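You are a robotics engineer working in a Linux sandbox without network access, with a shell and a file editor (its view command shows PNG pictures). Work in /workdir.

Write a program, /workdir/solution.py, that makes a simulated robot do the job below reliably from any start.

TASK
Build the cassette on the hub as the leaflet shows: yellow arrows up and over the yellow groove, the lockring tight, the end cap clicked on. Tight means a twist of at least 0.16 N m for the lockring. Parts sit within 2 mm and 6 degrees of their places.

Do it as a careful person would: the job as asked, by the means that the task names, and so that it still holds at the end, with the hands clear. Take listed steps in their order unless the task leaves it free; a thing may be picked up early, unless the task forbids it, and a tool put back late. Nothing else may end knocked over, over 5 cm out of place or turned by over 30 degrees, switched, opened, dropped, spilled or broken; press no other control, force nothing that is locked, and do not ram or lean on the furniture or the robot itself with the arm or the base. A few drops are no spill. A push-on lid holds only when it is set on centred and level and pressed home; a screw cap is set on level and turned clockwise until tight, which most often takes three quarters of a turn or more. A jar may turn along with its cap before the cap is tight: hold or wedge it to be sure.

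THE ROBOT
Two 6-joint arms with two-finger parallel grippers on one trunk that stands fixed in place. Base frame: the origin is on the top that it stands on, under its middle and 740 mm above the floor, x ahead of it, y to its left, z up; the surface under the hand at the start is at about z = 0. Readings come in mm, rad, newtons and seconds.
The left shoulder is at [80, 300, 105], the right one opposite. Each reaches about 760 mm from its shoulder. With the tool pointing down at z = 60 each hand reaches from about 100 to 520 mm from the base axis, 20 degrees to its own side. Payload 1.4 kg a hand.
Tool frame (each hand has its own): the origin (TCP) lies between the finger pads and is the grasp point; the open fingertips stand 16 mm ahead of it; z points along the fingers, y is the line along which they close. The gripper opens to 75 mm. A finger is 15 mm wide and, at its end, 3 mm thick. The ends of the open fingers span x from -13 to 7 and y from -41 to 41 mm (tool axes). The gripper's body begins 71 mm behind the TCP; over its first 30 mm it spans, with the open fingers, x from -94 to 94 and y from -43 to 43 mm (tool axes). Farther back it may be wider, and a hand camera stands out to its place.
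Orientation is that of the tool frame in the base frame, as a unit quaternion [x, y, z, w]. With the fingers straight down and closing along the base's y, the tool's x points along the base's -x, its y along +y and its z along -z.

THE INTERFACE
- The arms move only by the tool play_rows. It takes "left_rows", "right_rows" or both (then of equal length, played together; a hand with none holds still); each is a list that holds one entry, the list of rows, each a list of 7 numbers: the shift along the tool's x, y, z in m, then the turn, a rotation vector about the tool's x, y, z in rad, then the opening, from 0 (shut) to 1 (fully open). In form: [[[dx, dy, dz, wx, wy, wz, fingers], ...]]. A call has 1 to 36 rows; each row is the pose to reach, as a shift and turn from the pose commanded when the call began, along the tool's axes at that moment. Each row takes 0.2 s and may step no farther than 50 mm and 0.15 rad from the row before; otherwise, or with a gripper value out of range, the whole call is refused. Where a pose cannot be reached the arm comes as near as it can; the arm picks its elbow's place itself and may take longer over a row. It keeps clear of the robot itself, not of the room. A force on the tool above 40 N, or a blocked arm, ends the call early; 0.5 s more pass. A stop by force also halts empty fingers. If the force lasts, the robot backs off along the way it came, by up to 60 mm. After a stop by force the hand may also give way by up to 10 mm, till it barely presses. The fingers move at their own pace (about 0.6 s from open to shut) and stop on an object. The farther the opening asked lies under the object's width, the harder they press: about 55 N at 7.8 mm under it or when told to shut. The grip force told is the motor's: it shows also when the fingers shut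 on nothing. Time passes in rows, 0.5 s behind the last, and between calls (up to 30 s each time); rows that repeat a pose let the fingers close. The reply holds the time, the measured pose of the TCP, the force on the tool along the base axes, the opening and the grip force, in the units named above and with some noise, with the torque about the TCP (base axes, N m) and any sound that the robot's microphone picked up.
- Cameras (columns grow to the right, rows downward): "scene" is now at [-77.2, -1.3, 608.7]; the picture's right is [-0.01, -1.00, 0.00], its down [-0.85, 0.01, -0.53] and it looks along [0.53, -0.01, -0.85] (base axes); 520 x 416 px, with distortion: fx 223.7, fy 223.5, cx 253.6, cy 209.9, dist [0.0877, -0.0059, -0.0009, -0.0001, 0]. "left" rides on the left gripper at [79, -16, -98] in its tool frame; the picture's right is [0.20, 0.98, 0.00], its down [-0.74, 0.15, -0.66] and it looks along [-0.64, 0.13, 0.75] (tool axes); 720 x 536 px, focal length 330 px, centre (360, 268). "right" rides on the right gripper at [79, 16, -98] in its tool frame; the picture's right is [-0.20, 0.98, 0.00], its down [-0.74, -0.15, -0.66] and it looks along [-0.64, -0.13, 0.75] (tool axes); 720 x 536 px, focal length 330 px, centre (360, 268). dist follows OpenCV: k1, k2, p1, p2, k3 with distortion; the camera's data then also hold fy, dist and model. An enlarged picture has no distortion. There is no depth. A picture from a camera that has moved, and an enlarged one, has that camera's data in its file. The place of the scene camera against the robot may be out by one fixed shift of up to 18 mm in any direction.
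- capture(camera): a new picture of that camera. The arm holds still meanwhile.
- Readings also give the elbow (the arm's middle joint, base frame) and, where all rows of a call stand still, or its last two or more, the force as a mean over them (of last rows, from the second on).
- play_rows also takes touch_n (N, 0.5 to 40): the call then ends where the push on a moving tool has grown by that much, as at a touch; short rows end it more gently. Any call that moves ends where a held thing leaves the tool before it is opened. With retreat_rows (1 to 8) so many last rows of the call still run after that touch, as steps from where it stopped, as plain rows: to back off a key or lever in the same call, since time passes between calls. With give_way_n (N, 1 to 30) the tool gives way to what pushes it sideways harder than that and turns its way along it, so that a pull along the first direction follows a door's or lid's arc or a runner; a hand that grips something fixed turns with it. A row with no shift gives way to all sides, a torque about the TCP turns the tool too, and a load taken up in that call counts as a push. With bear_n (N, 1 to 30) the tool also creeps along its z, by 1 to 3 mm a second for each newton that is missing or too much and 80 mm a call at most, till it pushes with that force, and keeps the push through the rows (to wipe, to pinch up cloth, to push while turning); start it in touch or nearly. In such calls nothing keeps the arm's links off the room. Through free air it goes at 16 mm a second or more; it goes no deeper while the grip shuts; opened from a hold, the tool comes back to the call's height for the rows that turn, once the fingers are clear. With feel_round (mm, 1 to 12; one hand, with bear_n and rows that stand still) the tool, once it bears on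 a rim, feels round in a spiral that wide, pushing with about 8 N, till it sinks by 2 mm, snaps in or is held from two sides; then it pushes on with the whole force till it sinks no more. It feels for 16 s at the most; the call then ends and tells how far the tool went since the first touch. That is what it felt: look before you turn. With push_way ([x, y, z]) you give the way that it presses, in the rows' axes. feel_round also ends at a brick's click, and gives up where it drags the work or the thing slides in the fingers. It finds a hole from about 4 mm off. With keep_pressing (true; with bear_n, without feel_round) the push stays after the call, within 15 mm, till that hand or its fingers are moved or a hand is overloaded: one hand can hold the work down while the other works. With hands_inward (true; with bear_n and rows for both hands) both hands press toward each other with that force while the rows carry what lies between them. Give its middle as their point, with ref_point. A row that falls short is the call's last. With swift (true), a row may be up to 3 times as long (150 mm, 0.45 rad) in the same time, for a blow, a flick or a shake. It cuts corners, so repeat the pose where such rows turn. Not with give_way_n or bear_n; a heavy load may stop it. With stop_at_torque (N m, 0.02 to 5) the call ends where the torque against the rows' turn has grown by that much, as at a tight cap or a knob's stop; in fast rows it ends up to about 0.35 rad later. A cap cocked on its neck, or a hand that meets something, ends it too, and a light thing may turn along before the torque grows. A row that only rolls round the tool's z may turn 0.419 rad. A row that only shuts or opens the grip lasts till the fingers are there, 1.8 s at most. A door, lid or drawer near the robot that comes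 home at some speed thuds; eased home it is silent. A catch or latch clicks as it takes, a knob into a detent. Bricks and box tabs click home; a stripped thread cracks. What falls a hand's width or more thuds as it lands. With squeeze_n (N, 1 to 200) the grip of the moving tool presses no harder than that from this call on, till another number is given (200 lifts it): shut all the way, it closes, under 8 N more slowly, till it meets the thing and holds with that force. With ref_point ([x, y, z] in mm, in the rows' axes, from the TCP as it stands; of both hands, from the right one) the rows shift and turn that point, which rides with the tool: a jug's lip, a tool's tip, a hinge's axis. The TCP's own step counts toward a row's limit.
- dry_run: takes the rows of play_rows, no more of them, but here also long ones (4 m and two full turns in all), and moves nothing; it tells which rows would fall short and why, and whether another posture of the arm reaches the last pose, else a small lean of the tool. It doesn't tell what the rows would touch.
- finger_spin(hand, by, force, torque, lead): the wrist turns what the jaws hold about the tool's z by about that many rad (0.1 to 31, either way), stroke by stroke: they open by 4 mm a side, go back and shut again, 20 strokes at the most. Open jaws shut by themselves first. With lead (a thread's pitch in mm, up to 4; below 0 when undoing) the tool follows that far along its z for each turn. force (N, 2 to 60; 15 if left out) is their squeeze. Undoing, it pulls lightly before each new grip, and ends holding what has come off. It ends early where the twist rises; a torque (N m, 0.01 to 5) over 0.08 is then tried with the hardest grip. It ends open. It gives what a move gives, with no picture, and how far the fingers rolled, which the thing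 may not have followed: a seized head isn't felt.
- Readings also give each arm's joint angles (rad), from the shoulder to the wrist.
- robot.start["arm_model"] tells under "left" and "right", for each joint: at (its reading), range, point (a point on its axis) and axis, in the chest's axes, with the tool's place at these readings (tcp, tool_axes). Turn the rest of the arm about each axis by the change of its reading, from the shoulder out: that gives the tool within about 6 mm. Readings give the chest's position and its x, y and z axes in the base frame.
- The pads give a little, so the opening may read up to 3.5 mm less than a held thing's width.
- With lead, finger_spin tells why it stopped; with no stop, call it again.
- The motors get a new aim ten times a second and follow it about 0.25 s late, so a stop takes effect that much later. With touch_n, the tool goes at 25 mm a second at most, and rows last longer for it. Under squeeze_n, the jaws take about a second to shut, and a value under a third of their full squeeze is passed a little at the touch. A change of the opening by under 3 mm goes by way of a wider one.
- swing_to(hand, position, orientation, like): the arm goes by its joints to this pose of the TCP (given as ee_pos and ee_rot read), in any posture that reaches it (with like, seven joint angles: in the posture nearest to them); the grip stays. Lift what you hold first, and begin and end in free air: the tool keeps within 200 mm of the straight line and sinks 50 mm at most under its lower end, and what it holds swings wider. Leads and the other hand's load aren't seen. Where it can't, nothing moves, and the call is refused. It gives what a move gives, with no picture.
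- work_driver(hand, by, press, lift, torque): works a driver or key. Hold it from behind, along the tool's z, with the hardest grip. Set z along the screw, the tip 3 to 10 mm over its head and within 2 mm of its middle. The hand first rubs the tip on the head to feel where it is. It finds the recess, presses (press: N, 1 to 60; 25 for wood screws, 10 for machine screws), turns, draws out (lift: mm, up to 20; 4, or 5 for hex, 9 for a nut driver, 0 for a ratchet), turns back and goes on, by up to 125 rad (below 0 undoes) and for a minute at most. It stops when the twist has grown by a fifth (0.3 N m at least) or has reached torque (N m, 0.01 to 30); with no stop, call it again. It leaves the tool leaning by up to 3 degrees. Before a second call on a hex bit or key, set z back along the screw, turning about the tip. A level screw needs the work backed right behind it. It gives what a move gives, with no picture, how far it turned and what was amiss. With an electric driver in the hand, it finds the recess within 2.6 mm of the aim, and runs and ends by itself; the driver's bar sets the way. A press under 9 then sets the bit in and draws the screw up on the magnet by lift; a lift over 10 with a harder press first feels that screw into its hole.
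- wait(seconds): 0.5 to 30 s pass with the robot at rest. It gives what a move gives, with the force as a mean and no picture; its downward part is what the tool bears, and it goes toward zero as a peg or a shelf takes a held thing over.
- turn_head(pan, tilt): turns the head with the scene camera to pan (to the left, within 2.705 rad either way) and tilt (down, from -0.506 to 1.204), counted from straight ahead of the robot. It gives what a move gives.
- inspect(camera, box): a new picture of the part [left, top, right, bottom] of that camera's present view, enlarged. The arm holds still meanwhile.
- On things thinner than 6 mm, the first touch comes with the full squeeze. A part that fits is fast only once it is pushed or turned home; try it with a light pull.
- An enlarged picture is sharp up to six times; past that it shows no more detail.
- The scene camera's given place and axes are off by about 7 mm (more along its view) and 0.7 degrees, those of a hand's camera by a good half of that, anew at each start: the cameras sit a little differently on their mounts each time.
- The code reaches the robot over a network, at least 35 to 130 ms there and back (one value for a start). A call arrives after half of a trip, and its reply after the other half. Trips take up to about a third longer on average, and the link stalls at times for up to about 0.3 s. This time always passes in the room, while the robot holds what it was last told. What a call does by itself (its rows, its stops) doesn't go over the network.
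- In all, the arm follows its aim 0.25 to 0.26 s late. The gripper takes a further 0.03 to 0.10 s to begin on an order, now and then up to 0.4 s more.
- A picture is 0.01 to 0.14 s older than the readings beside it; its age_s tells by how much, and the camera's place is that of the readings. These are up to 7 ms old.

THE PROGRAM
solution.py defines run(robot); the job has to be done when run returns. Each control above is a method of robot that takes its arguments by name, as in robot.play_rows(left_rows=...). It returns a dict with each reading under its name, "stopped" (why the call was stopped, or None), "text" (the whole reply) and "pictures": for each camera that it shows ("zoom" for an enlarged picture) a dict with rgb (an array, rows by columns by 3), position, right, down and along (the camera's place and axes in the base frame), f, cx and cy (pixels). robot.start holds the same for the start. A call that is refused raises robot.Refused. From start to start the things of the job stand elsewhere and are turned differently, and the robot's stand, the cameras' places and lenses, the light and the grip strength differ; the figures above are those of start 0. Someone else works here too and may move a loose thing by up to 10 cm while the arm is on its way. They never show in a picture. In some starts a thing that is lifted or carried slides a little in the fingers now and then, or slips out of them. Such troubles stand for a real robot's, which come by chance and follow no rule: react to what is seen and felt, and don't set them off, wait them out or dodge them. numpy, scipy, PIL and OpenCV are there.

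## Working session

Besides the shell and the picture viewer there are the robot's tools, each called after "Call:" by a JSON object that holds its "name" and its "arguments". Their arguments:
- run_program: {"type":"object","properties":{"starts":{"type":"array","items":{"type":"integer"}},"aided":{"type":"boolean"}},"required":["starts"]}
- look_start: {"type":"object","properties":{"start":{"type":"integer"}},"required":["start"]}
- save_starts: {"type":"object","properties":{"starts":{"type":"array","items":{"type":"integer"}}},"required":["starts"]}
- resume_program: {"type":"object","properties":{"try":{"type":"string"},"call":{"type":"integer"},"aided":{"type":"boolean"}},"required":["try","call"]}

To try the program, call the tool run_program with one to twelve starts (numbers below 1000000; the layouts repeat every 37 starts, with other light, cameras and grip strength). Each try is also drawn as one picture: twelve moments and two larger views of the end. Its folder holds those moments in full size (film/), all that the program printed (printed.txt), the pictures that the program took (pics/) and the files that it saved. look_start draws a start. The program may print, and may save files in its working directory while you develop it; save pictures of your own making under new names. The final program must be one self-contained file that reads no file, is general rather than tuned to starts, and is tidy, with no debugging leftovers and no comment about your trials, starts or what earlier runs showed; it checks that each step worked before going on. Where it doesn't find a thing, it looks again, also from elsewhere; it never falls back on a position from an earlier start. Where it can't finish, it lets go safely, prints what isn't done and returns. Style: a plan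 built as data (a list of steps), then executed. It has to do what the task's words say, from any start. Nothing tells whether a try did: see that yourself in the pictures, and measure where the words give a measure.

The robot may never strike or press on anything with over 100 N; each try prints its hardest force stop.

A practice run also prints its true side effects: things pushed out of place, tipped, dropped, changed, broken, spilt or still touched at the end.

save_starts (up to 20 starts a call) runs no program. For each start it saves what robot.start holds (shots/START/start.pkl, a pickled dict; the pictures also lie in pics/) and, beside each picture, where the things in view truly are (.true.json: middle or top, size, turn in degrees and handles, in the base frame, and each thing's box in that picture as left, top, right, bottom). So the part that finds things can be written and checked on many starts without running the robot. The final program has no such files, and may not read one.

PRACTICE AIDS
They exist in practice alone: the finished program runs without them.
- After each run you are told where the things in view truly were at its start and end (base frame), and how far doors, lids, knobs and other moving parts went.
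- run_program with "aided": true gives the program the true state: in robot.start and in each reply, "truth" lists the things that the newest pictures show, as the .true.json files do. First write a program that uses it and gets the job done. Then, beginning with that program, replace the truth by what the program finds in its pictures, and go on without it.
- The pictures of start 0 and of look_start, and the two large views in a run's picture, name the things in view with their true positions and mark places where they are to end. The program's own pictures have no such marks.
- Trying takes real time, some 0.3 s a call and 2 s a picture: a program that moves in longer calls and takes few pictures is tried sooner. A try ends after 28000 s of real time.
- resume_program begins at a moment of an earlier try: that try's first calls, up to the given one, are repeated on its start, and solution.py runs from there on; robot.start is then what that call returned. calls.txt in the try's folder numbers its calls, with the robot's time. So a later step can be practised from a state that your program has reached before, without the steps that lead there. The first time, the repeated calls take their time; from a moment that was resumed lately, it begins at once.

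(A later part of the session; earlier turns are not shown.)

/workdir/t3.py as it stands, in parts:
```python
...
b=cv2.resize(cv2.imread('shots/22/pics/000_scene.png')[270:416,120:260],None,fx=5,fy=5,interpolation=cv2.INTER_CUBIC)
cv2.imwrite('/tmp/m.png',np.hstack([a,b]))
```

Call:
{"name": "run_program", "arguments": {"starts": [9,10,13,14,31,16,20,21,30,12,7,28]}}

```text
start 9: the program ran to its end; ended at 126 s after 76 calls; force stops 0; side effects: none; picture: runs/019_start9/film.png
truly, at the start (base frame, mm): twenty-five tooth sprocket middle [387.0, 243.0, 61.0], turned 90.0 degrees; cassette spacer middle [256.0, -210.0, 25.0], turned -90.0 degrees; twenty-three tooth sprocket middle [388.0, 128.0, 57.0], turned 90.0 degrees; cassette spacer middle [256.0, -350.0, 25.0], turned -90.0 degrees; twenty-one tooth sprocket middle [333.0, 128.0, 53.0], turned 90.0 degrees; cassette spacer middle [328.0, -140.0, 25.0], turned -90.0 degrees; nineteen tooth sprocket middle [278.0, 243.0, 49.0], turned 90.0 degrees; cassette spacer middle [328.0, -280.0, 25.0], turned -90.0 degrees; seventeen tooth sprocket middle [333.0, 243.0, 44.0], turned 90.0 degrees; cassette spacer middle [400.0, -140.0, 25.0], turned -90.0 degrees; fifteen tooth sprocket middle [278.0, 128.0, 40.0], turned 90.0 degrees; cassette spacer middle [400.0, -280.0, 25.0], turned -90.0 degrees; fourteen tooth sprocket middle [328.0, -210.0, 25.0], turned -122.0 degrees; cassette spacer middle [400.0, -350.0, 25.0], turned -90.0 degrees; thirteen tooth sprocket middle [256.0, -140.0, 25.0], turned -99.0 degrees; twelve tooth sprocket middle [328.0, -350.0, 26.0], turned -76.0 degrees
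truly, at the end (base frame, mm): twenty-five tooth sprocket middle [387.0, 243.0, 61.0], turned 90.0 degrees; cassette spacer middle [256.0, -210.0, 25.0], turned -90.0 degrees; twenty-three tooth sprocket middle [388.0, 128.0, 57.0], turned 90.0 degrees; cassette spacer middle [256.0, -350.0, 25.0], turned -90.0 degrees; twenty-one tooth sprocket middle [333.0, 128.0, 53.0], turned 90.0 degrees; cassette spacer middle [328.0, -140.0, 25.0], turned -90.0 degrees; nineteen tooth sprocket middle [278.0, 243.0, 49.0], turned 90.0 degrees; cassette spacer middle [328.0, -280.0, 25.0], turned -90.0 degrees; seventeen tooth sprocket middle [333.0, 243.0, 44.0], turned 90.0 degrees; cassette spacer middle [400.0, -140.0, 25.0], turned -90.0 degrees; fifteen tooth sprocket middle [278.0, 128.0, 40.0], turned 90.0 degrees; cassette spacer middle [400.0, -280.0, 25.0], turned -90.0 degrees; fourteen tooth sprocket middle [328.0, -210.0, 25.0], turned -122.0 degrees; cassette spacer middle [400.0, -350.0, 25.0], turned -90.0 degrees; thirteen tooth sprocket middle [256.0, -140.0, 25.0], turned -99.0 degrees; twelve tooth sprocket middle [328.0, -350.0, 26.0], turned -76.0 degrees
lockring [201.   9.   2.] axis [-0.02 -0.    1.  ] q 0.58 [2.38, 2.28]
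end cap [417.  -2.   2.] axis [-0.01 -0.01  1.  ] q 0.59 [-inf, 1.57]
[148, 171, -166, -143]
real 227 clock 124.8

start 10: the program ran to its end; ended at 116 s after 68 calls; force stops 0; side effects: none; picture: runs/019_start10/film.png
truly, at the start (base frame, mm): twenty-five tooth sprocket middle [387.0, 243.0, 61.0], turned 90.0 degrees; cassette spacer middle [256.0, -210.0, 25.0], turned -90.0 degrees; twenty-three tooth sprocket middle [388.0, 128.0, 57.0], turned 90.0 degrees; cassette spacer middle [256.0, -350.0, 25.0], turned -90.0 degrees; twenty-one tooth sprocket middle [333.0, 128.0, 53.0], turned 90.0 degrees; cassette spacer middle [328.0, -140.0, 25.0], turned -90.0 degrees; nineteen tooth sprocket middle [278.0, 243.0, 49.0], turned 90.0 degrees; cassette spacer middle [328.0, -280.0, 25.0], turned -90.0 degrees; seventeen tooth sprocket middle [333.0, 243.0, 44.0], turned 90.0 degrees; cassette spacer middle [400.0, -140.0, 25.0], turned -90.0 degrees; fifteen tooth sprocket middle [278.0, 128.0, 40.0], turned 90.0 degrees; cassette spacer middle [400.0, -280.0, 25.0], turned -90.0 degrees; fourteen tooth sprocket middle [328.0, -210.0, 25.0], turned -122.0 degrees; cassette spacer middle [400.0, -350.0, 25.0], turned -90.0 degrees; thirteen tooth sprocket middle [256.0, -140.0, 25.0], turned -99.0 degrees; twelve tooth sprocket middle [328.0, -350.0, 26.0], turned -76.0 degrees
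truly, at the end (base frame, mm): twenty-five tooth sprocket middle [387.0, 243.0, 61.0], turned 90.0 degrees; cassette spacer middle [256.0, -210.0, 25.0], turned -90.0 degrees; twenty-three tooth sprocket middle [388.0, 128.0, 57.0], turned 90.0 degrees; cassette spacer middle [256.0, -350.0, 25.0], turned -90.0 degrees; twenty-one tooth sprocket middle [333.0, 128.0, 53.0], turned 90.0 degrees; cassette spacer middle [328.0, -140.0, 25.0], turned -90.0 degrees; nineteen tooth sprocket middle [278.0, 243.0, 49.0], turned 90.0 degrees; cassette spacer middle [328.0, -280.0, 25.0], turned -90.0 degrees; seventeen tooth sprocket middle [333.0, 243.0, 44.0], turned 90.0 degrees; cassette spacer middle [400.0, -140.0, 25.0], turned -90.0 degrees; cassette spacer middle [400.0, -280.0, 25.0], turned -90.0 degrees; fourteen tooth sprocket middle [328.0, -210.0, 25.0], turned -122.0 degrees; cassette spacer middle [400.0, -350.0, 25.0], turned -90.0 degrees; thirteen tooth sprocket middle [256.0, -140.0, 25.0], turned -99.0 degrees; twelve tooth sprocket middle [328.0, -350.0, 26.0], turned -76.0 degrees; eleven tooth sprocket middle [256.0, -280.0, 26.0], turned -53.0 degrees
lockring [477. -66.   4.] axis [0.   0.01 1.  ] q 0.70 [2.38, 2.19]
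end cap [444. 215.   8.] axis [ 1.   -0.02 -0.01] q 0.24 [-inf, -inf]
[148, 171, -166, -143]
real 214 clock 115.6

start 13: the program ran to its end; ended at 171 s after 93 calls; force stops 0; side effects: none; picture: runs/019_start13/film.png
truly, at the start (base frame, mm): twenty-five tooth sprocket middle [387.0, 243.0, 61.0], turned 90.0 degrees; cassette spacer middle [256.0, -210.0, 25.0], turned -90.0 degrees; twenty-three tooth sprocket middle [388.0, 128.0, 57.0], turned 90.0 degrees; cassette spacer middle [256.0, -350.0, 25.0], turned -90.0 degrees; twenty-one tooth sprocket middle [333.0, 128.0, 53.0], turned 90.0 degrees; cassette spacer middle [328.0, -140.0, 25.0], turned -90.0 degrees; nineteen tooth sprocket middle [278.0, 243.0, 49.0], turned 90.0 degrees; cassette spacer middle [328.0, -280.0, 25.0], turned -90.0 degrees; seventeen tooth sprocket middle [333.0, 243.0, 44.0], turned 90.0 degrees; cassette spacer middle [400.0, -140.0, 25.0], turned -90.0 degrees; fifteen tooth sprocket middle [278.0, 128.0, 40.0], turned 90.0 degrees; cassette spacer middle [400.0, -280.0, 25.0], turned -90.0 degrees; fourteen tooth sprocket middle [328.0, -210.0, 25.0], turned -122.0 degrees; cassette spacer middle [400.0, -350.0, 25.0], turned -90.0 degrees; thirteen tooth sprocket middle [256.0, -140.0, 25.0], turned -99.0 degrees; twelve tooth sprocket middle [328.0, -350.0, 26.0], turned -76.0 degrees
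truly, at the end (base frame, mm): twenty-five tooth sprocket middle [387.0, 243.0, 61.0], turned 90.0 degrees; cassette spacer middle [256.0, -210.0, 25.0], turned -90.0 degrees; twenty-three tooth sprocket middle [388.0, 128.0, 57.0], turned 90.0 degrees; cassette spacer middle [256.0, -350.0, 25.0], turned -90.0 degrees; twenty-one tooth sprocket middle [333.0, 128.0, 53.0], turned 90.0 degrees; cassette spacer middle [328.0, -140.0, 25.0], turned -90.0 degrees; cassette spacer middle [328.0, -280.0, 25.0], turned -90.0 degrees; seventeen tooth sprocket middle [333.0, 243.0, 44.0], turned 90.0 degrees; cassette spacer middle [400.0, -140.0, 25.0], turned -90.0 degrees; fifteen tooth sprocket middle [278.0, 128.0, 40.0], turned 90.0 degrees; cassette spacer middle [400.0, -280.0, 25.0], turned -90.0 degrees; fourteen tooth sprocket middle [328.0, -210.0, 25.0], turned -122.0 degrees; cassette spacer middle [400.0, -350.0, 25.0], turned -90.0 degrees; thirteen tooth sprocket middle [256.0, -140.0, 25.0], turned -99.0 degrees; twelve tooth sprocket middle [328.0, -350.0, 26.0], turned -76.0 degrees; lockring middle [168.0, -85.0, 6.0], turned 65.0 degrees
lockring [163. -85.   1.] axis [-0. -0.  1.] q 0.62 [2.38, 2.37]
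end cap the end cap is not to be found
[148, 171, -166, -143]
real 274 clock 169.8

start 14: the program ran to its end; ended at 121 s after 71 calls; force stops 0; side effects: none; picture: runs/019_start14/film.png
truly, at the start (base frame, mm): twenty-five tooth sprocket middle [387.0, 243.0, 61.0], turned 90.0 degrees; cassette spacer middle [256.0, -210.0, 25.0], turned -90.0 degrees; twenty-three tooth sprocket middle [388.0, 128.0, 57.0], turned 90.0 degrees; cassette spacer middle [256.0, -350.0, 25.0], turned -90.0 degrees; twenty-one tooth sprocket middle [333.0, 128.0, 53.0], turned 90.0 degrees; cassette spacer middle [328.0, -140.0, 25.0], turned -90.0 degrees; nineteen tooth sprocket middle [278.0, 243.0, 49.0], turned 90.0 degrees; cassette spacer middle [328.0, -280.0, 25.0], turned -90.0 degrees; seventeen tooth sprocket middle [333.0, 243.0, 44.0], turned 90.0 degrees; cassette spacer middle [400.0, -140.0, 25.0], turned -90.0 degrees; fifteen tooth sprocket middle [278.0, 128.0, 40.0], turned 90.0 degrees; cassette spacer middle [400.0, -280.0, 25.0], turned -90.0 degrees; fourteen tooth sprocket middle [328.0, -210.0, 25.0], turned -122.0 degrees; cassette spacer middle [400.0, -350.0, 25.0], turned -90.0 degrees; thirteen tooth sprocket middle [256.0, -140.0, 25.0], turned -99.0 degrees; twelve tooth sprocket middle [328.0, -350.0, 26.0], turned -76.0 degrees
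truly, at the end (base frame, mm): twenty-five tooth sprocket middle [387.0, 243.0, 61.0], turned 90.0 degrees; cassette spacer middle [256.0, -210.0, 25.0], turned -90.0 degrees; twenty-three tooth sprocket middle [388.0, 128.0, 57.0], turned 90.0 degrees; cassette spacer middle [256.0, -350.0, 25.0], turned -90.0 degrees; twenty-one tooth sprocket middle [333.0, 128.0, 53.0], turned 90.0 degrees; cassette spacer middle [328.0, -140.0, 25.0], turned -90.0 degrees; nineteen tooth sprocket middle [278.0, 243.0, 49.0], turned 90.0 degrees; cassette spacer middle [328.0, -280.0, 25.0], turned -90.0 degrees; seventeen tooth sprocket middle [333.0, 243.0, 44.0], turned 90.0 degrees; cassette spacer middle [400.0, -140.0, 25.0], turned -90.0 degrees; fifteen tooth sprocket middle [278.0, 128.0, 40.0], turned 90.0 degrees; cassette spacer middle [400.0, -280.0, 25.0], turned -90.0 degrees; fourteen tooth sprocket middle [328.0, -210.0, 25.0], turned -122.0 degrees; cassette spacer middle [400.0, -350.0, 25.0], turned -90.0 degrees; thirteen tooth sprocket middle [256.0, -140.0, 25.0], turned -99.0 degrees; twelve tooth sprocket middle [328.0, -350.0, 26.0], turned -76.0 degrees
lockring [398.  -5.   3.] axis [0.1 0.  1. ] q 0.68 [-inf, -inf]
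end cap [253.  32.  18.] axis [ 0.01 -0.   -1.  ] q 0.64 [-inf, -inf]
[148, 171, -166, -143]
real 202 clock 120.2

start 31: the program ran to its end; ended at 135 s after 82 calls; force stops 0; side effects: none; picture: runs/019_start31/film.png
truly, at the start (base frame, mm): twenty-five tooth sprocket middle [387.0, 243.0, 61.0], turned 90.0 degrees; cassette spacer middle [256.0, -210.0, 25.0], turned -90.0 degrees; twenty-three tooth sprocket middle [388.0, 128.0, 57.0], turned 90.0 degrees; cassette spacer middle [256.0, -350.0, 25.0], turned -90.0 degrees; twenty-one tooth sprocket middle [333.0, 128.0, 53.0], turned 90.0 degrees; cassette spacer middle [328.0, -140.0, 25.0], turned -90.0 degrees; nineteen tooth sprocket middle [278.0, 243.0, 49.0], turned 90.0 degrees; cassette spacer middle [328.0, -280.0, 25.0], turned -90.0 degrees; seventeen tooth sprocket middle [333.0, 243.0, 44.0], turned 90.0 degrees; cassette spacer middle [400.0, -140.0, 25.0], turned -90.0 degrees; fifteen tooth sprocket middle [278.0, 128.0, 40.0], turned 90.0 degrees; cassette spacer middle [400.0, -280.0, 25.0], turned -90.0 degrees; fourteen tooth sprocket middle [328.0, -210.0, 25.0], turned -122.0 degrees; cassette spacer middle [400.0, -350.0, 25.0], turned -90.0 degrees; thirteen tooth sprocket middle [256.0, -140.0, 25.0], turned -99.0 degrees; twelve tooth sprocket middle [328.0, -350.0, 26.0], turned -76.0 degrees
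truly, at the end (base frame, mm): twenty-five tooth sprocket middle [387.0, 243.0, 61.0], turned 90.0 degrees; cassette spacer middle [256.0, -210.0, 25.0], turned -90.0 degrees; twenty-three tooth sprocket middle [388.0, 128.0, 57.0], turned 90.0 degrees; cassette spacer middle [256.0, -350.0, 25.0], turned -90.0 degrees; twenty-one tooth sprocket middle [333.0, 128.0, 53.0], turned 90.0 degrees; cassette spacer middle [328.0, -140.0, 25.0], turned -90.0 degrees; nineteen tooth sprocket middle [278.0, 243.0, 49.0], turned 90.0 degrees; cassette spacer middle [328.0, -280.0, 25.0], turned -90.0 degrees; seventeen tooth sprocket middle [333.0, 243.0, 44.0], turned 90.0 degrees; cassette spacer middle [400.0, -140.0, 25.0], turned -90.0 degrees; fifteen tooth sprocket middle [278.0, 128.0, 40.0], turned 90.0 degrees; cassette spacer middle [400.0, -280.0, 25.0], turned -90.0 degrees; fourteen tooth sprocket middle [328.0, -210.0, 25.0], turned -122.0 degrees; cassette spacer middle [400.0, -350.0, 25.0], turned -90.0 degrees; thirteen tooth sprocket middle [256.0, -140.0, 25.0], turned -99.0 degrees; twelve tooth sprocket middle [328.0, -350.0, 26.0], turned -76.0 degrees
lockring [ 194. -429.    3.] axis [0.   0.01 1.  ] q 0.60 [2.38, -inf]
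end cap [ 441. -255.    7.] axis [-0.01  0.    1.  ] q 0.71 [2.07, -inf]
[148, 171, -166, -143]
real 221 clock 133.6

start 16: the program ran to its end; ended at 133 s after 79 calls; force stops 0; side effects: none; picture: runs/019_start16/film.png
truly, at the start (base frame, mm): twenty-five tooth sprocket middle [387.0, 243.0, 61.0], turned 90.0 degrees; cassette spacer middle [256.0, -210.0, 25.0], turned -90.0 degrees; twenty-three tooth sprocket middle [388.0, 128.0, 57.0], turned 90.0 degrees; cassette spacer middle [256.0, -350.0, 25.0], turned -90.0 degrees; twenty-one tooth sprocket middle [333.0, 128.0, 53.0], turned 90.0 degrees; cassette spacer middle [328.0, -140.0, 25.0], turned -90.0 degrees; nineteen tooth sprocket middle [278.0, 243.0, 49.0], turned 90.0 degrees; cassette spacer middle [328.0, -280.0, 25.0], turned -90.0 degrees; seventeen tooth sprocket middle [333.0, 243.0, 44.0], turned 90.0 degrees; cassette spacer middle [400.0, -140.0, 25.0], turned -90.0 degrees; fifteen tooth sprocket middle [278.0, 128.0, 40.0], turned 90.0 degrees; cassette spacer middle [400.0, -280.0, 25.0], turned -90.0 degrees; fourteen tooth sprocket middle [328.0, -210.0, 25.0], turned -122.0 degrees; cassette spacer middle [400.0, -350.0, 25.0], turned -90.0 degrees; thirteen tooth sprocket middle [255.0, -140.0, 25.0], turned -96.0 degrees; twelve tooth sprocket middle [328.0, -350.0, 26.0], turned -76.0 degrees
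truly, at the end (base frame, mm): twenty-five tooth sprocket middle [387.0, 243.0, 61.0], turned 90.0 degrees; cassette spacer middle [256.0, -210.0, 25.0], turned -90.0 degrees; twenty-three tooth sprocket middle [388.0, 128.0, 57.0], turned 90.0 degrees; cassette spacer middle [256.0, -350.0, 25.0], turned -90.0 degrees; twenty-one tooth sprocket middle [333.0, 128.0, 53.0], turned 90.0 degrees; cassette spacer middle [328.0, -140.0, 25.0], turned -90.0 degrees; nineteen tooth sprocket middle [278.0, 243.0, 49.0], turned 90.0 degrees; cassette spacer middle [328.0, -280.0, 25.0], turned -90.0 degrees; seventeen tooth sprocket middle [333.0, 243.0, 44.0], turned 90.0 degrees; cassette spacer middle [400.0, -140.0, 25.0], turned -90.0 degrees; fifteen tooth sprocket middle [278.0, 128.0, 40.0], turned 90.0 degrees; fourteen tooth sprocket middle [328.0, -210.0, 25.0], turned -122.0 degrees; cassette spacer middle [400.0, -350.0, 25.0], turned -90.0 degrees; thirteen tooth sprocket middle [255.0, -140.0, 25.0], turned -96.0 degrees; twelve tooth sprocket middle [328.0, -350.0, 26.0], turned -76.0 degrees; eleven tooth sprocket middle [256.0, -280.0, 26.0], turned -53.0 degrees
lockring [ 417. -215.   15.] axis [0.44 0.03 0.9 ] q 0.12 [2.08, -inf]
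end cap [ 343. -443.    1.] axis [-0.01  0.    1.  ] q 0.68 [2.38, -inf]
[148, 174, -166, -143]
real 232 clock 132.3

start 20: the program ran to its end; ended at 121 s after 72 calls; force stops 0; side effects: none; picture: runs/019_start20/film.png
truly, at the start (base frame, mm): twenty-five tooth sprocket middle [387.0, 243.0, 61.0], turned 90.0 degrees; cassette spacer middle [256.0, -210.0, 25.0], turned -90.0 degrees; twenty-three tooth sprocket middle [388.0, 128.0, 57.0], turned 90.0 degrees; cassette spacer middle [256.0, -350.0, 25.0], turned -90.0 degrees; twenty-one tooth sprocket middle [333.0, 128.0, 53.0], turned 90.0 degrees; cassette spacer middle [328.0, -140.0, 25.0], turned -90.0 degrees; nineteen tooth sprocket middle [278.0, 243.0, 49.0], turned 90.0 degrees; cassette spacer middle [328.0, -280.0, 25.0], turned -90.0 degrees; seventeen tooth sprocket middle [333.0, 243.0, 44.0], turned 90.0 degrees; cassette spacer middle [400.0, -140.0, 25.0], turned -90.0 degrees; fifteen tooth sprocket middle [278.0, 128.0, 40.0], turned 90.0 degrees; cassette spacer middle [400.0, -280.0, 25.0], turned -90.0 degrees; fourteen tooth sprocket middle [328.0, -210.0, 25.0], turned -122.0 degrees; cassette spacer middle [400.0, -350.0, 25.0], turned -90.0 degrees; thirteen tooth sprocket middle [256.0, -140.0, 25.0], turned -99.0 degrees; twelve tooth sprocket middle [328.0, -350.0, 26.0], turned -76.0 degrees
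truly, at the end (base frame, mm): twenty-five tooth sprocket middle [387.0, 243.0, 61.0], turned 90.0 degrees; cassette spacer middle [256.0, -210.0, 25.0], turned -90.0 degrees; twenty-three tooth sprocket middle [388.0, 128.0, 57.0], turned 90.0 degrees; cassette spacer middle [256.0, -350.0, 25.0], turned -90.0 degrees; twenty-one tooth sprocket middle [333.0, 128.0, 53.0], turned 90.0 degrees; cassette spacer middle [328.0, -140.0, 25.0], turned -90.0 degrees; cassette spacer middle [328.0, -280.0, 25.0], turned -90.0 degrees; seventeen tooth sprocket middle [333.0, 243.0, 44.0], turned 90.0 degrees; cassette spacer middle [400.0, -140.0, 25.0], turned -90.0 degrees; fifteen tooth sprocket middle [278.0, 128.0, 40.0], turned 90.0 degrees; cassette spacer middle [400.0, -280.0, 25.0], turned -90.0 degrees; fourteen tooth sprocket middle [328.0, -210.0, 25.0], turned -122.0 degrees; cassette spacer middle [400.0, -350.0, 25.0], turned -90.0 degrees; thirteen tooth sprocket middle [256.0, -140.0, 25.0], turned -99.0 degrees; twelve tooth sprocket middle [328.0, -350.0, 26.0], turned -76.0 degrees; eleven tooth sprocket middle [256.0, -280.0, 26.0], turned -53.0 degrees
lockring [ 478. -285.    3.] axis [0.46 0.01 0.89] q 0.09 [1.56, -inf]
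end cap [457.  49.  15.] axis [-0.01  0.01 -1.  ] q 0.63 [-inf, -inf]
[148, 171, -166, -143]
real 222 clock 120.5

start 21: the program ran to its end; ended at 161 s after 86 calls; force stops 0; side effects: none; picture: runs/019_start21/film.png
truly, at the start (base frame, mm): twenty-five tooth sprocket middle [387.0, 243.0, 61.0], turned 90.0 degrees; cassette spacer middle [256.0, -210.0, 25.0], turned -90.0 degrees; twenty-three tooth sprocket middle [388.0, 128.0, 57.0], turned 90.0 degrees; cassette spacer middle [256.0, -350.0, 25.0], turned -90.0 degrees; twenty-one tooth sprocket middle [333.0, 128.0, 53.0], turned 90.0 degrees; cassette spacer middle [328.0, -140.0, 25.0], turned -90.0 degrees; nineteen tooth sprocket middle [278.0, 243.0, 49.0], turned 90.0 degrees; cassette spacer middle [328.0, -280.0, 25.0], turned -90.0 degrees; seventeen tooth sprocket middle [333.0, 243.0, 44.0], turned 90.0 degrees; cassette spacer middle [400.0, -140.0, 25.0], turned -90.0 degrees; fifteen tooth sprocket middle [278.0, 128.0, 40.0], turned 90.0 degrees; cassette spacer middle [400.0, -280.0, 25.0], turned -90.0 degrees; fourteen tooth sprocket middle [328.0, -210.0, 25.0], turned -122.0 degrees; cassette spacer middle [400.0, -350.0, 25.0], turned -90.0 degrees; thirteen tooth sprocket middle [256.0, -140.0, 25.0], turned -99.0 degrees; twelve tooth sprocket middle [328.0, -350.0, 26.0], turned -76.0 degrees
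truly, at the end (base frame, mm): twenty-five tooth sprocket middle [387.0, 243.0, 61.0], turned 90.0 degrees; cassette spacer middle [256.0, -210.0, 25.0], turned -90.0 degrees; twenty-three tooth sprocket middle [388.0, 128.0, 57.0], turned 90.0 degrees; cassette spacer middle [256.0, -350.0, 25.0], turned -90.0 degrees; twenty-one tooth sprocket middle [333.0, 128.0, 53.0], turned 90.0 degrees; cassette spacer middle [328.0, -140.0, 25.0], turned -90.0 degrees; nineteen tooth sprocket middle [278.0, 243.0, 49.0], turned 90.0 degrees; cassette spacer middle [328.0, -280.0, 25.0], turned -90.0 degrees; seventeen tooth sprocket middle [333.0, 243.0, 44.0], turned 90.0 degrees; cassette spacer middle [400.0, -140.0, 25.0], turned -90.0 degrees; fifteen tooth sprocket middle [278.0, 128.0, 40.0], turned 90.0 degrees; cassette spacer middle [400.0, -280.0, 25.0], turned -90.0 degrees; fourteen tooth sprocket middle [328.0, -210.0, 25.0], turned -122.0 degrees; cassette spacer middle [400.0, -350.0, 25.0], turned -90.0 degrees; thirteen tooth sprocket middle [256.0, -140.0, 25.0], turned -99.0 degrees; twelve tooth sprocket middle [328.0, -350.0, 26.0], turned -76.0 degrees
lockring [301.  38.   6.] axis [-0.27  0.17  0.95] q 0.58 [2.24, 2.3]
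end cap the end cap is not to be found
[148, 171, -166, -143]
real 281 clock 157.9

start 30: the program ran to its end; ended at 118 s after 73 calls; force stops 0; side effects: none; picture: runs/019_start30/film.png
truly, at the start (base frame, mm): twenty-five tooth sprocket middle [387.0, 243.0, 61.0], turned 90.0 degrees; cassette spacer middle [256.0, -210.0, 25.0], turned -90.0 degrees; twenty-three tooth sprocket middle [388.0, 128.0, 57.0], turned 90.0 degrees; cassette spacer middle [256.0, -350.0, 25.0], turned -90.0 degrees; twenty-one tooth sprocket middle [333.0, 128.0, 53.0], turned 90.0 degrees; cassette spacer middle [328.0, -140.0, 25.0], turned -90.0 degrees; nineteen tooth sprocket middle [278.0, 243.0, 49.0], turned 90.0 degrees; cassette spacer middle [328.0, -280.0, 25.0], turned -90.0 degrees; seventeen tooth sprocket middle [333.0, 243.0, 44.0], turned 90.0 degrees; cassette spacer middle [400.0, -140.0, 25.0], turned -90.0 degrees; fifteen tooth sprocket middle [278.0, 128.0, 40.0], turned 90.0 degrees; cassette spacer middle [400.0, -280.0, 25.0], turned -90.0 degrees; fourteen tooth sprocket middle [328.0, -210.0, 25.0], turned -122.0 degrees; cassette spacer middle [400.0, -350.0, 25.0], turned -90.0 degrees; thirteen tooth sprocket middle [256.0, -140.0, 25.0], turned -99.0 degrees; twelve tooth sprocket middle [328.0, -350.0, 26.0], turned -76.0 degrees
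truly, at the end (base frame, mm): twenty-five tooth sprocket middle [387.0, 243.0, 61.0], turned 90.0 degrees; cassette spacer middle [256.0, -210.0, 25.0], turned -90.0 degrees; twenty-three tooth sprocket middle [388.0, 128.0, 57.0], turned 90.0 degrees; cassette spacer middle [256.0, -350.0, 25.0], turned -90.0 degrees; twenty-one tooth sprocket middle [333.0, 128.0, 53.0], turned 90.0 degrees; cassette spacer middle [328.0, -140.0, 25.0], turned -90.0 degrees; nineteen tooth sprocket middle [278.0, 243.0, 49.0], turned 90.0 degrees; cassette spacer middle [328.0, -280.0, 25.0], turned -90.0 degrees; seventeen tooth sprocket middle [333.0, 243.0, 44.0], turned 90.0 degrees; cassette spacer middle [400.0, -140.0, 25.0], turned -90.0 degrees; fifteen tooth sprocket middle [278.0, 128.0, 40.0], turned 90.0 degrees; cassette spacer middle [400.0, -280.0, 25.0], turned -90.0 degrees; fourteen tooth sprocket middle [328.0, -210.0, 25.0], turned -122.0 degrees; cassette spacer middle [400.0, -350.0, 25.0], turned -90.0 degrees; thirteen tooth sprocket middle [256.0, -140.0, 25.0], turned -99.0 degrees; twelve tooth sprocket middle [328.0, -350.0, 26.0], turned -76.0 degrees
lockring [ 488. -243.   12.] axis [-0.    0.01  1.  ] q 0.69 [1.95, -inf]
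end cap [289. -34.  12.] axis [1.   0.08 0.  ] q 0.14 [-inf, -inf]
[148, 171, -166, -143]
real 224 clock 117.8

start 12: the program ran to its end; ended at 128 s after 74 calls; force stops 0; side effects: none; picture: runs/019_start12/film.png
truly, at the start (base frame, mm): twenty-five tooth sprocket middle [237.0, -107.0, 61.0], turned 90.0 degrees; cassette spacer middle [106.0, -560.0, 25.0], turned -90.0 degrees; twenty-three tooth sprocket middle [238.0, -222.0, 57.0], turned 90.0 degrees; cassette spacer middle [106.0, -700.0, 25.0], turned -90.0 degrees; twenty-one tooth sprocket middle [183.0, -222.0, 53.0], turned 90.0 degrees; cassette spacer middle [178.0, -490.0, 25.0], turned -90.0 degrees; nineteen tooth sprocket middle [128.0, -107.0, 49.0], turned 90.0 degrees; cassette spacer middle [178.0, -630.0, 25.0], turned -90.0 degrees; seventeen tooth sprocket middle [183.0, -107.0, 44.0], turned 90.0 degrees; cassette spacer middle [250.0, -490.0, 25.0], turned -90.0 degrees; fifteen tooth sprocket middle [128.0, -222.0, 40.0], turned 90.0 degrees; cassette spacer middle [250.0, -630.0, 25.0], turned -90.0 degrees; fourteen tooth sprocket middle [178.0, -560.0, 25.0], turned -122.0 degrees; cassette spacer middle [250.0, -700.0, 25.0], turned -90.0 degrees; thirteen tooth sprocket middle [106.0, -490.0, 25.0], turned -99.0 degrees; twelve tooth sprocket middle [178.0, -700.0, 26.0], turned -76.0 degrees
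truly, at the end (base frame, mm): twenty-five tooth sprocket middle [237.0, -107.0, 61.0], turned 90.0 degrees; twenty-three tooth sprocket middle [238.0, -222.0, 57.0], turned 90.0 degrees; twenty-one tooth sprocket middle [183.0, -222.0, 53.0], turned 90.0 degrees; cassette spacer middle [178.0, -490.0, 25.0], turned -90.0 degrees; nineteen tooth sprocket middle [128.0, -107.0, 49.0], turned 90.0 degrees; seventeen tooth sprocket middle [183.0, -107.0, 44.0], turned 90.0 degrees; cassette spacer middle [250.0, -490.0, 25.0], turned -90.0 degrees; fifteen tooth sprocket middle [128.0, -222.0, 40.0], turned 90.0 degrees; fourteen tooth sprocket middle [178.0, -560.0, 25.0], turned -122.0 degrees; lockring middle [324.0, -285.0, 6.0], turned 136.0 degrees; axle end cap middle [349.0, -171.0, 8.0], turned -136.0 degrees; hex driver middle [268.0, 47.0, 76.0], turned -90.0 degrees; lower pulley middle [208.0, 57.0, 22.0], turned -90.0 degrees; dust shield middle [126.0, 38.0, 21.0], turned -90.0 degrees; pulley bush middle [160.0, 55.0, 23.0], turned -90.0 degrees; leaflet middle [482.0, -380.0, 133.0], turned -90.0 degrees
lockring [ 338. -277.    0.] axis [-0. -0.  1.] q 0.63 [1.99, -inf]
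end cap [ 361. -163.   15.] axis [-0.02  0.   -1.  ] q 0.16 [-inf, -inf]
[148, 171, -166, -143]
real 248 clock 127.3

start 7: the program ran to its end; ended at 117 s after 71 calls; force stops 0; side effects: none; picture: runs/019_start7/film.png
truly, at the start (base frame, mm): twenty-five tooth sprocket middle [337.0, -107.0, 61.0], turned 90.0 degrees; cassette spacer middle [206.0, -560.0, 25.0], turned -90.0 degrees; twenty-three tooth sprocket middle [338.0, -222.0, 57.0], turned 90.0 degrees; cassette spacer middle [206.0, -700.0, 25.0], turned -90.0 degrees; twenty-one tooth sprocket middle [283.0, -222.0, 53.0], turned 90.0 degrees; nineteen tooth sprocket middle [228.0, -107.0, 49.0], turned 90.0 degrees; cassette spacer middle [278.0, -630.0, 25.0], turned -90.0 degrees; seventeen tooth sprocket middle [283.0, -107.0, 44.0], turned 90.0 degrees; cassette spacer middle [350.0, -490.0, 25.0], turned -90.0 degrees; fifteen tooth sprocket middle [228.0, -222.0, 40.0], turned 90.0 degrees; cassette spacer middle [350.0, -630.0, 25.0], turned -90.0 degrees; fourteen tooth sprocket middle [278.0, -560.0, 25.0], turned -122.0 degrees; cassette spacer middle [350.0, -700.0, 25.0], turned -90.0 degrees; thirteen tooth sprocket middle [206.0, -490.0, 25.0], turned -99.0 degrees; twelve tooth sprocket middle [278.0, -700.0, 26.0], turned -76.0 degrees; eleven tooth sprocket middle [206.0, -630.0, 26.0], turned -53.0 degrees
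truly, at the end (base frame, mm): twenty-five tooth sprocket middle [337.0, -107.0, 61.0], turned 90.0 degrees; cassette spacer middle [206.0, -560.0, 25.0], turned -90.0 degrees; twenty-three tooth sprocket middle [338.0, -222.0, 57.0], turned 90.0 degrees; twenty-one tooth sprocket middle [283.0, -222.0, 53.0], turned 90.0 degrees; nineteen tooth sprocket middle [228.0, -107.0, 49.0], turned 90.0 degrees; seventeen tooth sprocket middle [283.0, -107.0, 44.0], turned 90.0 degrees; fifteen tooth sprocket middle [228.0, -222.0, 40.0], turned 90.0 degrees; thirteen tooth sprocket middle [206.0, -490.0, 25.0], turned -99.0 degrees; axle end cap middle [235.0, -386.0, 8.0], turned -163.0 degrees; dust shield middle [226.0, 38.0, 21.0], turned -90.0 degrees; inner cage plate middle [343.0, 465.0, 22.0], turned -90.0 degrees; pulley bush middle [260.0, 55.0, 23.0], turned -90.0 degrees; hex driver middle [368.0, 47.0, 76.0], turned -90.0 degrees; dust shield middle [226.0, 76.0, 21.0], turned -90.0 degrees; lower pulley middle [308.0, 57.0, 22.0], turned -90.0 degrees; dust shield middle [226.0, 114.0, 21.0], turned -90.0 degrees
lockring [ 385. -215.    2.] axis [0.1  0.   0.99] q 0.63 [1.63, -inf]
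end cap [ 240. -383.    1.] axis [-0.02  0.    1.  ] q 0.61 [1.92, -inf]
[148, 171, -166, -143]
real 220 clock 113.7

start 28: the program ran to its end; ended at 116 s after 72 calls; force stops 0; side effects: none; picture: runs/019_start28/film.png
truly, at the start (base frame, mm): twenty-five tooth sprocket middle [387.0, -7.0, 61.0], turned 90.0 degrees; cassette spacer middle [256.0, -460.0, 25.0], turned -90.0 degrees; twenty-three tooth sprocket middle [388.0, -122.0, 57.0], turned 90.0 degrees; cassette spacer middle [256.0, -600.0, 25.0], turned -90.0 degrees; twenty-one tooth sprocket middle [333.0, -122.0, 53.0], turned 90.0 degrees; cassette spacer middle [328.0, -390.0, 25.0], turned -90.0 degrees; nineteen tooth sprocket middle [278.0, -7.0, 49.0], turned 90.0 degrees; cassette spacer middle [328.0, -530.0, 25.0], turned -90.0 degrees; seventeen tooth sprocket middle [333.0, -7.0, 44.0], turned 90.0 degrees; cassette spacer middle [400.0, -390.0, 25.0], turned -90.0 degrees; fifteen tooth sprocket middle [278.0, -122.0, 40.0], turned 90.0 degrees; cassette spacer middle [400.0, -530.0, 25.0], turned -90.0 degrees; fourteen tooth sprocket middle [328.0, -460.0, 25.0], turned -122.0 degrees; cassette spacer middle [400.0, -600.0, 25.0], turned -90.0 degrees; thirteen tooth sprocket middle [256.0, -390.0, 25.0], turned -99.0 degrees; twelve tooth sprocket middle [328.0, -600.0, 26.0], turned -76.0 degrees
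truly, at the end (base frame, mm): twenty-five tooth sprocket middle [387.0, -7.0, 61.0], turned 90.0 degrees; twenty-three tooth sprocket middle [388.0, -122.0, 57.0], turned 90.0 degrees; cassette spacer middle [256.0, -600.0, 25.0], turned -90.0 degrees; twenty-one tooth sprocket middle [333.0, -122.0, 53.0], turned 90.0 degrees; nineteen tooth sprocket middle [278.0, -7.0, 49.0], turned 90.0 degrees; seventeen tooth sprocket middle [333.0, -7.0, 44.0], turned 90.0 degrees; fifteen tooth sprocket middle [278.0, -122.0, 40.0], turned 90.0 degrees; twelve tooth sprocket middle [328.0, -600.0, 26.0], turned -76.0 degrees; eleven tooth sprocket middle [256.0, -530.0, 26.0], turned -53.0 degrees; lockring middle [433.0, -137.0, 7.0], turned 97.0 degrees; axle end cap middle [189.0, -228.0, 8.0], turned -148.0 degrees; hex driver middle [418.0, 147.0, 76.0], turned -90.0 degrees; dust shield middle [276.0, 138.0, 21.0], turned -90.0 degrees; pulley bush middle [310.0, 155.0, 23.0], turned -90.0 degrees; lower pulley middle [358.0, 157.0, 22.0], turned -90.0 degrees; dust shield middle [276.0, 176.0, 21.0], turned -90.0 degrees
lockring [ 430. -134.    8.] axis [ 0.1  -0.01  1.  ] q 0.60 [1.48, -inf]
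end cap [ 189. -227.   14.] axis [-0.01 -0.   -1.  ] q 0.65 [-inf, -inf]
[148, 171, -166, -143]
real 225 clock 115.9
```

```bash
cd /workdir
for s in 10 12 13 21 30 14; do echo == $s; grep -n -E ">> (find|examine|identify)|fit" runs/019_start$s/dev.txt | sed -n '/find/,$p' | cut -c1-150 | grep -v REJECTED | head -24; done
```

```text
== 10
44:39 >> find lockring t 75.2
47:42 >> examine lockring  t 76.9
49:44 fit ['rightx1.0'] OK hub q0.69 d1.0/0.2 tray q0.78 d1.0/0.2 t0.7
50:44 >> identify right lockring  t 81.1
51:45 fit ['rightx3.6'] OK lockring q0.70 d2.1/0.5 t0.4
52:45 >> find end cap t 81.1
55:48 >> examine end cap  t 87.0
57:50 fit ['leftx1.0'] OK rack q0.70 d1.6/0.3 t0.2
58:50 >> identify left end cap  t 92.1
65:51 fit ['leftx5.3'] OK end cap q0.51 d3.5/2.3 t0.2
71:51 fit ['leftx5.3'] OK end cap q0.45 d3.9/3.0 t0.5
78:53 fit ['rightx1.0'] OK tray q0.80 d5.7/0.8 t0.8
79:54 fit ['rightx4.5'] OK 14-tooth  q0.58 d0.2/0.0 tray q0.66 d0.1/0.0 t0.5
80:55 fit ['rightx3.6'] OK 13-tooth  q0.62 d0.2/0.1 tray q0.65 d0.0/0.0 t0.5
81:56 fit ['rightx6.0'] OK 12-tooth  q0.59 d0.1/0.0 tray q0.64 d0.0/0.0 t0.7
82:57 fit ['rightx6.0'] OK 11-tooth  q0.60 d0.4/0.1 tray q0.67 d0.1/0.1 t0.7
84:59 fit ['leftx1.0'] OK hub q0.60 d3.9/0.6 freehub q0.39 d3.2/0.6 tray q0.53 d5.2/0.6 rack q0.68 d3.0/0.6 t0.4
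85:60 fit ['leftx3.4'] OK 25-tooth  q0.54 d1.0/2.3 t0.2
86:61 fit ['leftx4.4'] OK 23-tooth  q0.46 d0.3/1.0 t0.1
87:61 fit ['leftx4.4'] OK 23-tooth  q0.44 d0.1/2.2 t0.1
88:62 fit ['leftx4.0'] OK 21-tooth  q0.43 d0.4/0.8 t0.2
89:63 fit ['leftx2.6'] OK 19-tooth  q0.42 d0.9/0.6 t0.2
90:64 fit ['leftx3.8'] OK 17-tooth  q0.43 d0.6/0.9 t0.5
91:64 fit ['leftx3.8'] OK 17-tooth  q0.38 d0.1/5.6 t0.4
== 12
44:40 >> find lockring t 79.2
47:43 >> examine lockring  t 80.8
49:45 fit ['rightx1.0'] OK tray q0.62 d3.2/0.4 t0.4
50:45 >> identify right lockring  t 84.3
51:46 fit ['rightx3.6'] OK lockring q0.63 d0.6/0.3 t0.7
52:46 >> find end cap t 84.3
55:49 >> examine end cap  t 89.3
57:51 fit ['rightx1.0'] OK tray q0.61 d0.7/0.2 rack q0.74 d0.9/0.2 t0.2
58:51 >> identify right end cap  t 94.1
59:52 fit ['rightx5.2'] OK end cap q0.51 d1.6/0.7 t0.3
60:52 fit ['rightx5.2'] OK end cap q0.61 d2.4/1.0 t0.2
61:52 fit ['rightx5.2'] OK end cap q0.45 d2.2/21.2 t0.3
63:52 fit ['rightx5.2'] OK end cap q0.34 d9.2/2.4 t0.3
64:52 fit ['rightx5.2'] OK end cap q0.35 d5.6/19.2 t0.6
78:54 fit ['rightx1.0'] OK hub q0.52 d1.2/0.4 tray q0.71 d1.9/0.4 rack q0.48 d1.7/0.4 t0.9
79:55 fit ['rightx4.3'] OK 14-tooth  q0.64 d0.1/0.0 tray q0.67 d0.1/0.0 t0.8
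80:56 fit ['rightx5.3'] OK 13-tooth  q0.63 d0.3/0.1 tray q0.60 d0.1/0.1 t0.2
81:57 fit ['rightx5.3'] OK 11-tooth  q0.64 d0.2/0.0 tray q0.69 d0.1/0.0 t0.5
83:59 fit ['rightx1.0'] OK tray q0.73 d0.8/0.2 t0.8
84:60 fit ['rightx3.9'] OK 12-tooth  q0.70 d1.3/0.1 tray q0.24 d0.3/0.0 t0.4
86:62 fit ['rightx1.0'] OK hub q0.65 d1.2/0.5 rack q0.70 d2.3/0.5 t0.9
87:63 fit ['rightx3.8'] OK 25-tooth  q0.57 d0.4/1.4 t0.2
88:64 fit ['rightx3.3'] OK 23-tooth  q0.55 d0.2/0.8 t0.5
89:64 fit ['rightx3.3'] OK 23-tooth  q0.52 d0.1/7.1 t0.5
== 13
44:39 >> find lockring t 76.4
47:42 >> examine lockring  t 78.2
49:44 fit ['rightx1.0'] OK hub q0.70 d3.5/0.6 tray q0.67 d3.5/0.6 rack q0.59 d4.4/0.6 t0.4
50:44 >> identify right lockring  t 84.7
51:45 fit ['rightx3.9'] OK lockring q0.62 d0.9/0.2 t0.5
52:45 >> find end cap t 84.7
55:48 >> examine end cap  t 93.1
57:50 fit ['rightx1.0'] OK hub q0.63 d2.7/0.3 tray q0.82 d2.0/0.3 t0.7
58:50 >> examine end cap  t 97.5
60:52 fit ['rightx1.0'] OK hub q0.49 d3.7/0.5 freehub q0.63 d3.4/0.5 tray q0.62 d2.5/0.5 rack q0.57 d5.4/0.5 t0.4
61:52 >> identify right end cap  t 104.5
72:53 fit ['rightx5.2'] OK end cap q0.52 d15.2/29.7 t0.3
80:55 >> examine end cap  t 104.5
82:57 fit ['rightx1.0'] OK hub q0.50 d0.5/0.1 freehub q0.61 d0.6/0.1 tray q0.61 d0.1/0.1 rack q0.57 d0.9/0.1 t0.9
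83:57 >> identify right end cap  t 112.4
103:60 fit ['rightx1.0'] OK hub q0.69 d0.9/0.2 freehub q0.59 d0.9/0.2 tray q0.79 d1.0/0.2 t0.4
104:60 >> examine end cap  t 123.3
106:62 fit ['rightx1.0'] OK hub q0.68 d2.1/0.3 tray q0.75 d2.0/0.3 t0.3
108:64 fit ['rightx1.0'] OK tray q0.79 d4.4/0.6 t0.2
110:66 fit ['leftx1.0'] OK rack q0.73 d3.1/0.4 t0.2
112:68 fit ['rightx1.0'] OK hub q0.83 d4.0/0.6 tray q0.78 d3.0/0.6 t0.4
114:70 fit ['rightx1.0'] OK tray q0.82 d5.5/0.7 t0.3
116:72 fit ['leftx1.0'] OK rack q0.73 d2.6/0.4 t0.2
118:74 fit ['rightx1.0'] OK tray q0.81 d1.9/0.4 t0.3
== 21
44:40 >> find lockring t 76.5
47:43 >> examine lockring  t 78.2
49:45 fit ['rightx1.0'] OK hub q0.49 d1.8/0.2 tray q0.64 d1.6/0.2 rack q0.63 d1.9/0.2 t0.3
50:45 >> identify right lockring  t 84.8
51:46 fit ['rightx3.3'] OK lockring q0.58 d4.9/18.7 t0.3
52:46 >> find end cap t 84.8
55:49 >> examine end cap  t 93.8
57:51 fit ['rightx1.0'] OK hub q0.55 d2.1/0.4 freehub q0.52 d1.7/0.4 tray q0.63 d2.1/0.4 rack q0.62 d2.9/0.4 t0.7
58:51 >> identify right end cap  t 102.1
61:52 fit ['rightx5.8'] OK end cap q0.58 d16.7/7.9 t0.3
67:52 fit ['rightx5.8'] OK end cap q0.40 d11.7/24.9 t0.3
77:54 >> examine end cap  t 102.1
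79:56 fit ['rightx1.0'] OK hub q0.60 d0.7/0.1 freehub q0.47 d0.6/0.1 tray q0.63 d0.5/0.1 rack q0.62 d1.1/0.1 t0.5
80:56 >> identify right end cap  t 108.9
83:57 fit ['rightx6.0'] OK end cap q0.47 d16.7/9.8 t0.2
95:57 fit ['rightx6.0'] OK end cap q0.44 d13.2/25.5 t0.4
100:59 fit ['rightx1.0'] OK hub q0.69 d1.8/0.2 freehub q0.66 d1.7/0.2 tray q0.79 d1.7/0.2 rack q0.78 d2.0/0.2 t0.5
102:61 fit ['rightx1.0'] OK tray q0.80 d2.4/0.3 t0.7
104:63 fit ['leftx1.0'] OK hub q0.75 d8.1/0.9 rack q0.69 d5.9/0.9 t0.4
106:65 fit ['rightx1.0'] OK hub q0.73 d1.2/0.2 freehub q0.66 d1.2/0.2 tray q0.82 d0.7/0.2 t0.4
107:65 >> examine end cap  t 132.1
109:67 fit ['rightx1.0'] OK hub q0.50 d2.2/0.3 freehub q0.59 d2.1/0.3 tray q0.61 d1.4/0.3 rack q0.57 d3.3/0.3 t1.6
110:67 >> identify right end cap  t 135.5
121:68 fit ['rightx4.9'] OK end cap q0.45 d13.7/22.6 t0.6
== 30
44:39 >> find lockring t 73.6
47:42 >> examine lockring  t 75.2
49:44 fit ['rightx1.0'] OK tray q0.74 d2.9/0.5 t0.3
50:44 >> identify right lockring  t 78.3
51:45 fit ['rightx3.7'] OK lockring q0.69 d1.2/0.3 t0.4
52:45 >> find end cap t 78.3
55:48 >> examine end cap  t 83.1
57:50 fit ['rightx1.0'] OK hub q0.49 d5.1/0.6 freehub q0.51 d4.8/0.6 tray q0.44 d5.2/0.6 rack q0.50 d6.0/0.6 t1.5
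58:50 >> identify right end cap  t 91.2
59:51 fit ['rightx5.7'] OK end cap q0.37 d10.9/2.6 t0.2
64:51 fit ['rightx5.7'] OK end cap q0.38 d12.0/24.2 t0.5
65:51 fit ['rightx5.7'] OK end cap q0.60 d0.8/6.6 t0.4
66:51 fit ['rightx5.7'] OK end cap q0.60 d3.6/23.0 t0.4
71:51 fit ['rightx5.7'] OK end cap q0.54 d1.6/6.9 t0.6
72:51 fit ['rightx5.7'] OK end cap q0.54 d2.7/23.1 t1.1
78:53 fit ['rightx1.0'] OK hub q0.62 d1.5/0.7 freehub q0.51 d0.7/0.7 tray q0.78 d2.1/0.7 rack q0.75 d2.6/0.7 t0.7
79:54 fit ['rightx5.2'] OK 14-tooth  q0.64 d0.2/0.1 tray q0.71 d0.1/0.0 t0.4
80:55 fit ['rightx6.0'] OK 13-tooth  q0.66 d0.1/0.0 tray q0.68 d0.0/0.0 t0.2
81:56 fit ['rightx4.8'] OK 11-tooth  q0.72 d0.2/0.1 tray q0.70 d0.1/0.0 t0.6
83:58 fit ['rightx1.0'] OK hub q0.59 d3.0/0.4 tray q0.79 d2.9/0.4 rack q0.59 d3.7/0.4 t0.4
84:59 fit ['rightx3.8'] OK 13-tooth  q0.67 d0.5/0.1 tray q0.57 d0.4/0.1 t0.2
86:61 fit ['rightx1.0'] OK tray q0.73 d2.5/0.4 t0.6
87:62 fit ['rightx4.2'] OK 12-tooth  q0.61 d0.2/0.0 tray q0.74 d0.0/0.0 t0.3
89:64 fit ['leftx1.0'] OK rack q0.71 d5.0/0.8 t0.2
== 14
44:39 >> find lockring t 76.0
47:42 >> examine lockring  t 77.7
49:44 fit ['rightx1.0'] OK hub q0.55 d3.7/0.3 freehub q0.68 d3.7/0.3 tray q0.72 d2.7/0.3 t0.4
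50:44 >> identify right lockring  t 82.1
51:45 fit ['rightx4.0'] OK lockring q0.68 d2.0/5.6 t0.7
52:45 >> find end cap t 82.1
55:48 >> examine end cap  t 88.4
57:50 fit ['rightx1.0'] OK hub q0.61 d2.2/0.4 tray q0.58 d1.2/0.4 rack q0.67 d3.4/0.4 t0.7
58:50 >> identify right end cap  t 95.9
59:51 fit ['rightx5.8'] OK end cap q0.44 d0.5/0.6 t0.3
60:51 fit ['rightx5.8'] OK end cap q0.64 d0.3/0.6 t0.4
62:53 fit ['rightx1.0'] OK tray q0.79 d3.6/0.6 t0.7
63:54 fit ['rightx4.4'] OK 14-tooth  q0.61 d0.2/0.1 tray q0.63 d0.1/0.0 t0.7
64:55 fit ['rightx3.9'] OK 13-tooth  q0.63 d0.2/0.1 tray q0.65 d0.0/0.0 t0.4
65:56 fit ['rightx6.0'] OK 12-tooth  q0.57 d0.1/0.0 tray q0.65 d0.0/0.0 t0.7
66:57 fit ['rightx6.0'] OK 11-tooth  q0.63 d0.2/0.1 tray q0.77 d0.0/0.0 t0.4
68:59 fit ['leftx1.0'] OK hub q0.60 d9.7/1.2 freehub q0.50 d7.9/1.2 tray q0.67 d12.9/1.2 rack q0.76 d7.7/1.2 t1.4
69:60 fit ['leftx3.7'] OK 25-tooth  q0.63 d1.1/1.7 t0.2
70:61 fit ['leftx4.4'] OK 23-tooth  q0.52 d0.4/1.2 t0.3
71:61 fit ['leftx4.4'] OK 23-tooth  q0.52 d0.0/4.7 t0.3
72:61 fit ['leftx4.4'] OK 23-tooth  q0.52 d0.0/5.1 t0.3
73:62 fit ['leftx3.9'] OK 21-tooth  q0.52 d0.4/0.8 t0.3
74:63 fit ['leftx2.8'] OK 19-tooth  q0.50 d0.7/0.7 t0.2
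75:64 fit ['leftx4.1'] OK 17-tooth  q0.54 d0.7/1.0 t0.2
```

```bash
cd /workdir; cat > t4.py <<'E'
import re,glob,cv2,numpy as np,sys
run=sys.argv[1];what=sys.argv[2];T=[]
for d in sorted(glob.glob(f'runs/{run}_start*')):
    n=[int(l.split()[0])+1 for l in open(d+'/dev.txt') if 'identify' in l and what in l]
    for k in n[:1]:
        im=cv2.imread(f'{d}/raw/{k:04d}.png');h,w=im.shape[:2];im=cv2.resize(im[h//2-230:h//2+230,w//2-230:w//2+230],(380,380),interpolation=cv2.INTER_AREA)
        cv2.putText(im,d.split('start')[1]+':%d'%k,(5,25),0,0.8,(255,255,255),2);T.append(im)
while len(T)%4: T.append(T[0]*0)
cv2.imwrite('/tmp/m.png',np.vstack([np.hstack(T[i:i+4]) for i in range(0,len(T),4)]))
E
python t4.py 019 "end cap"; cp /tmp/m.png /tmp/m1.png; python t4.py 019 lockring
```

```text
(no output)
```

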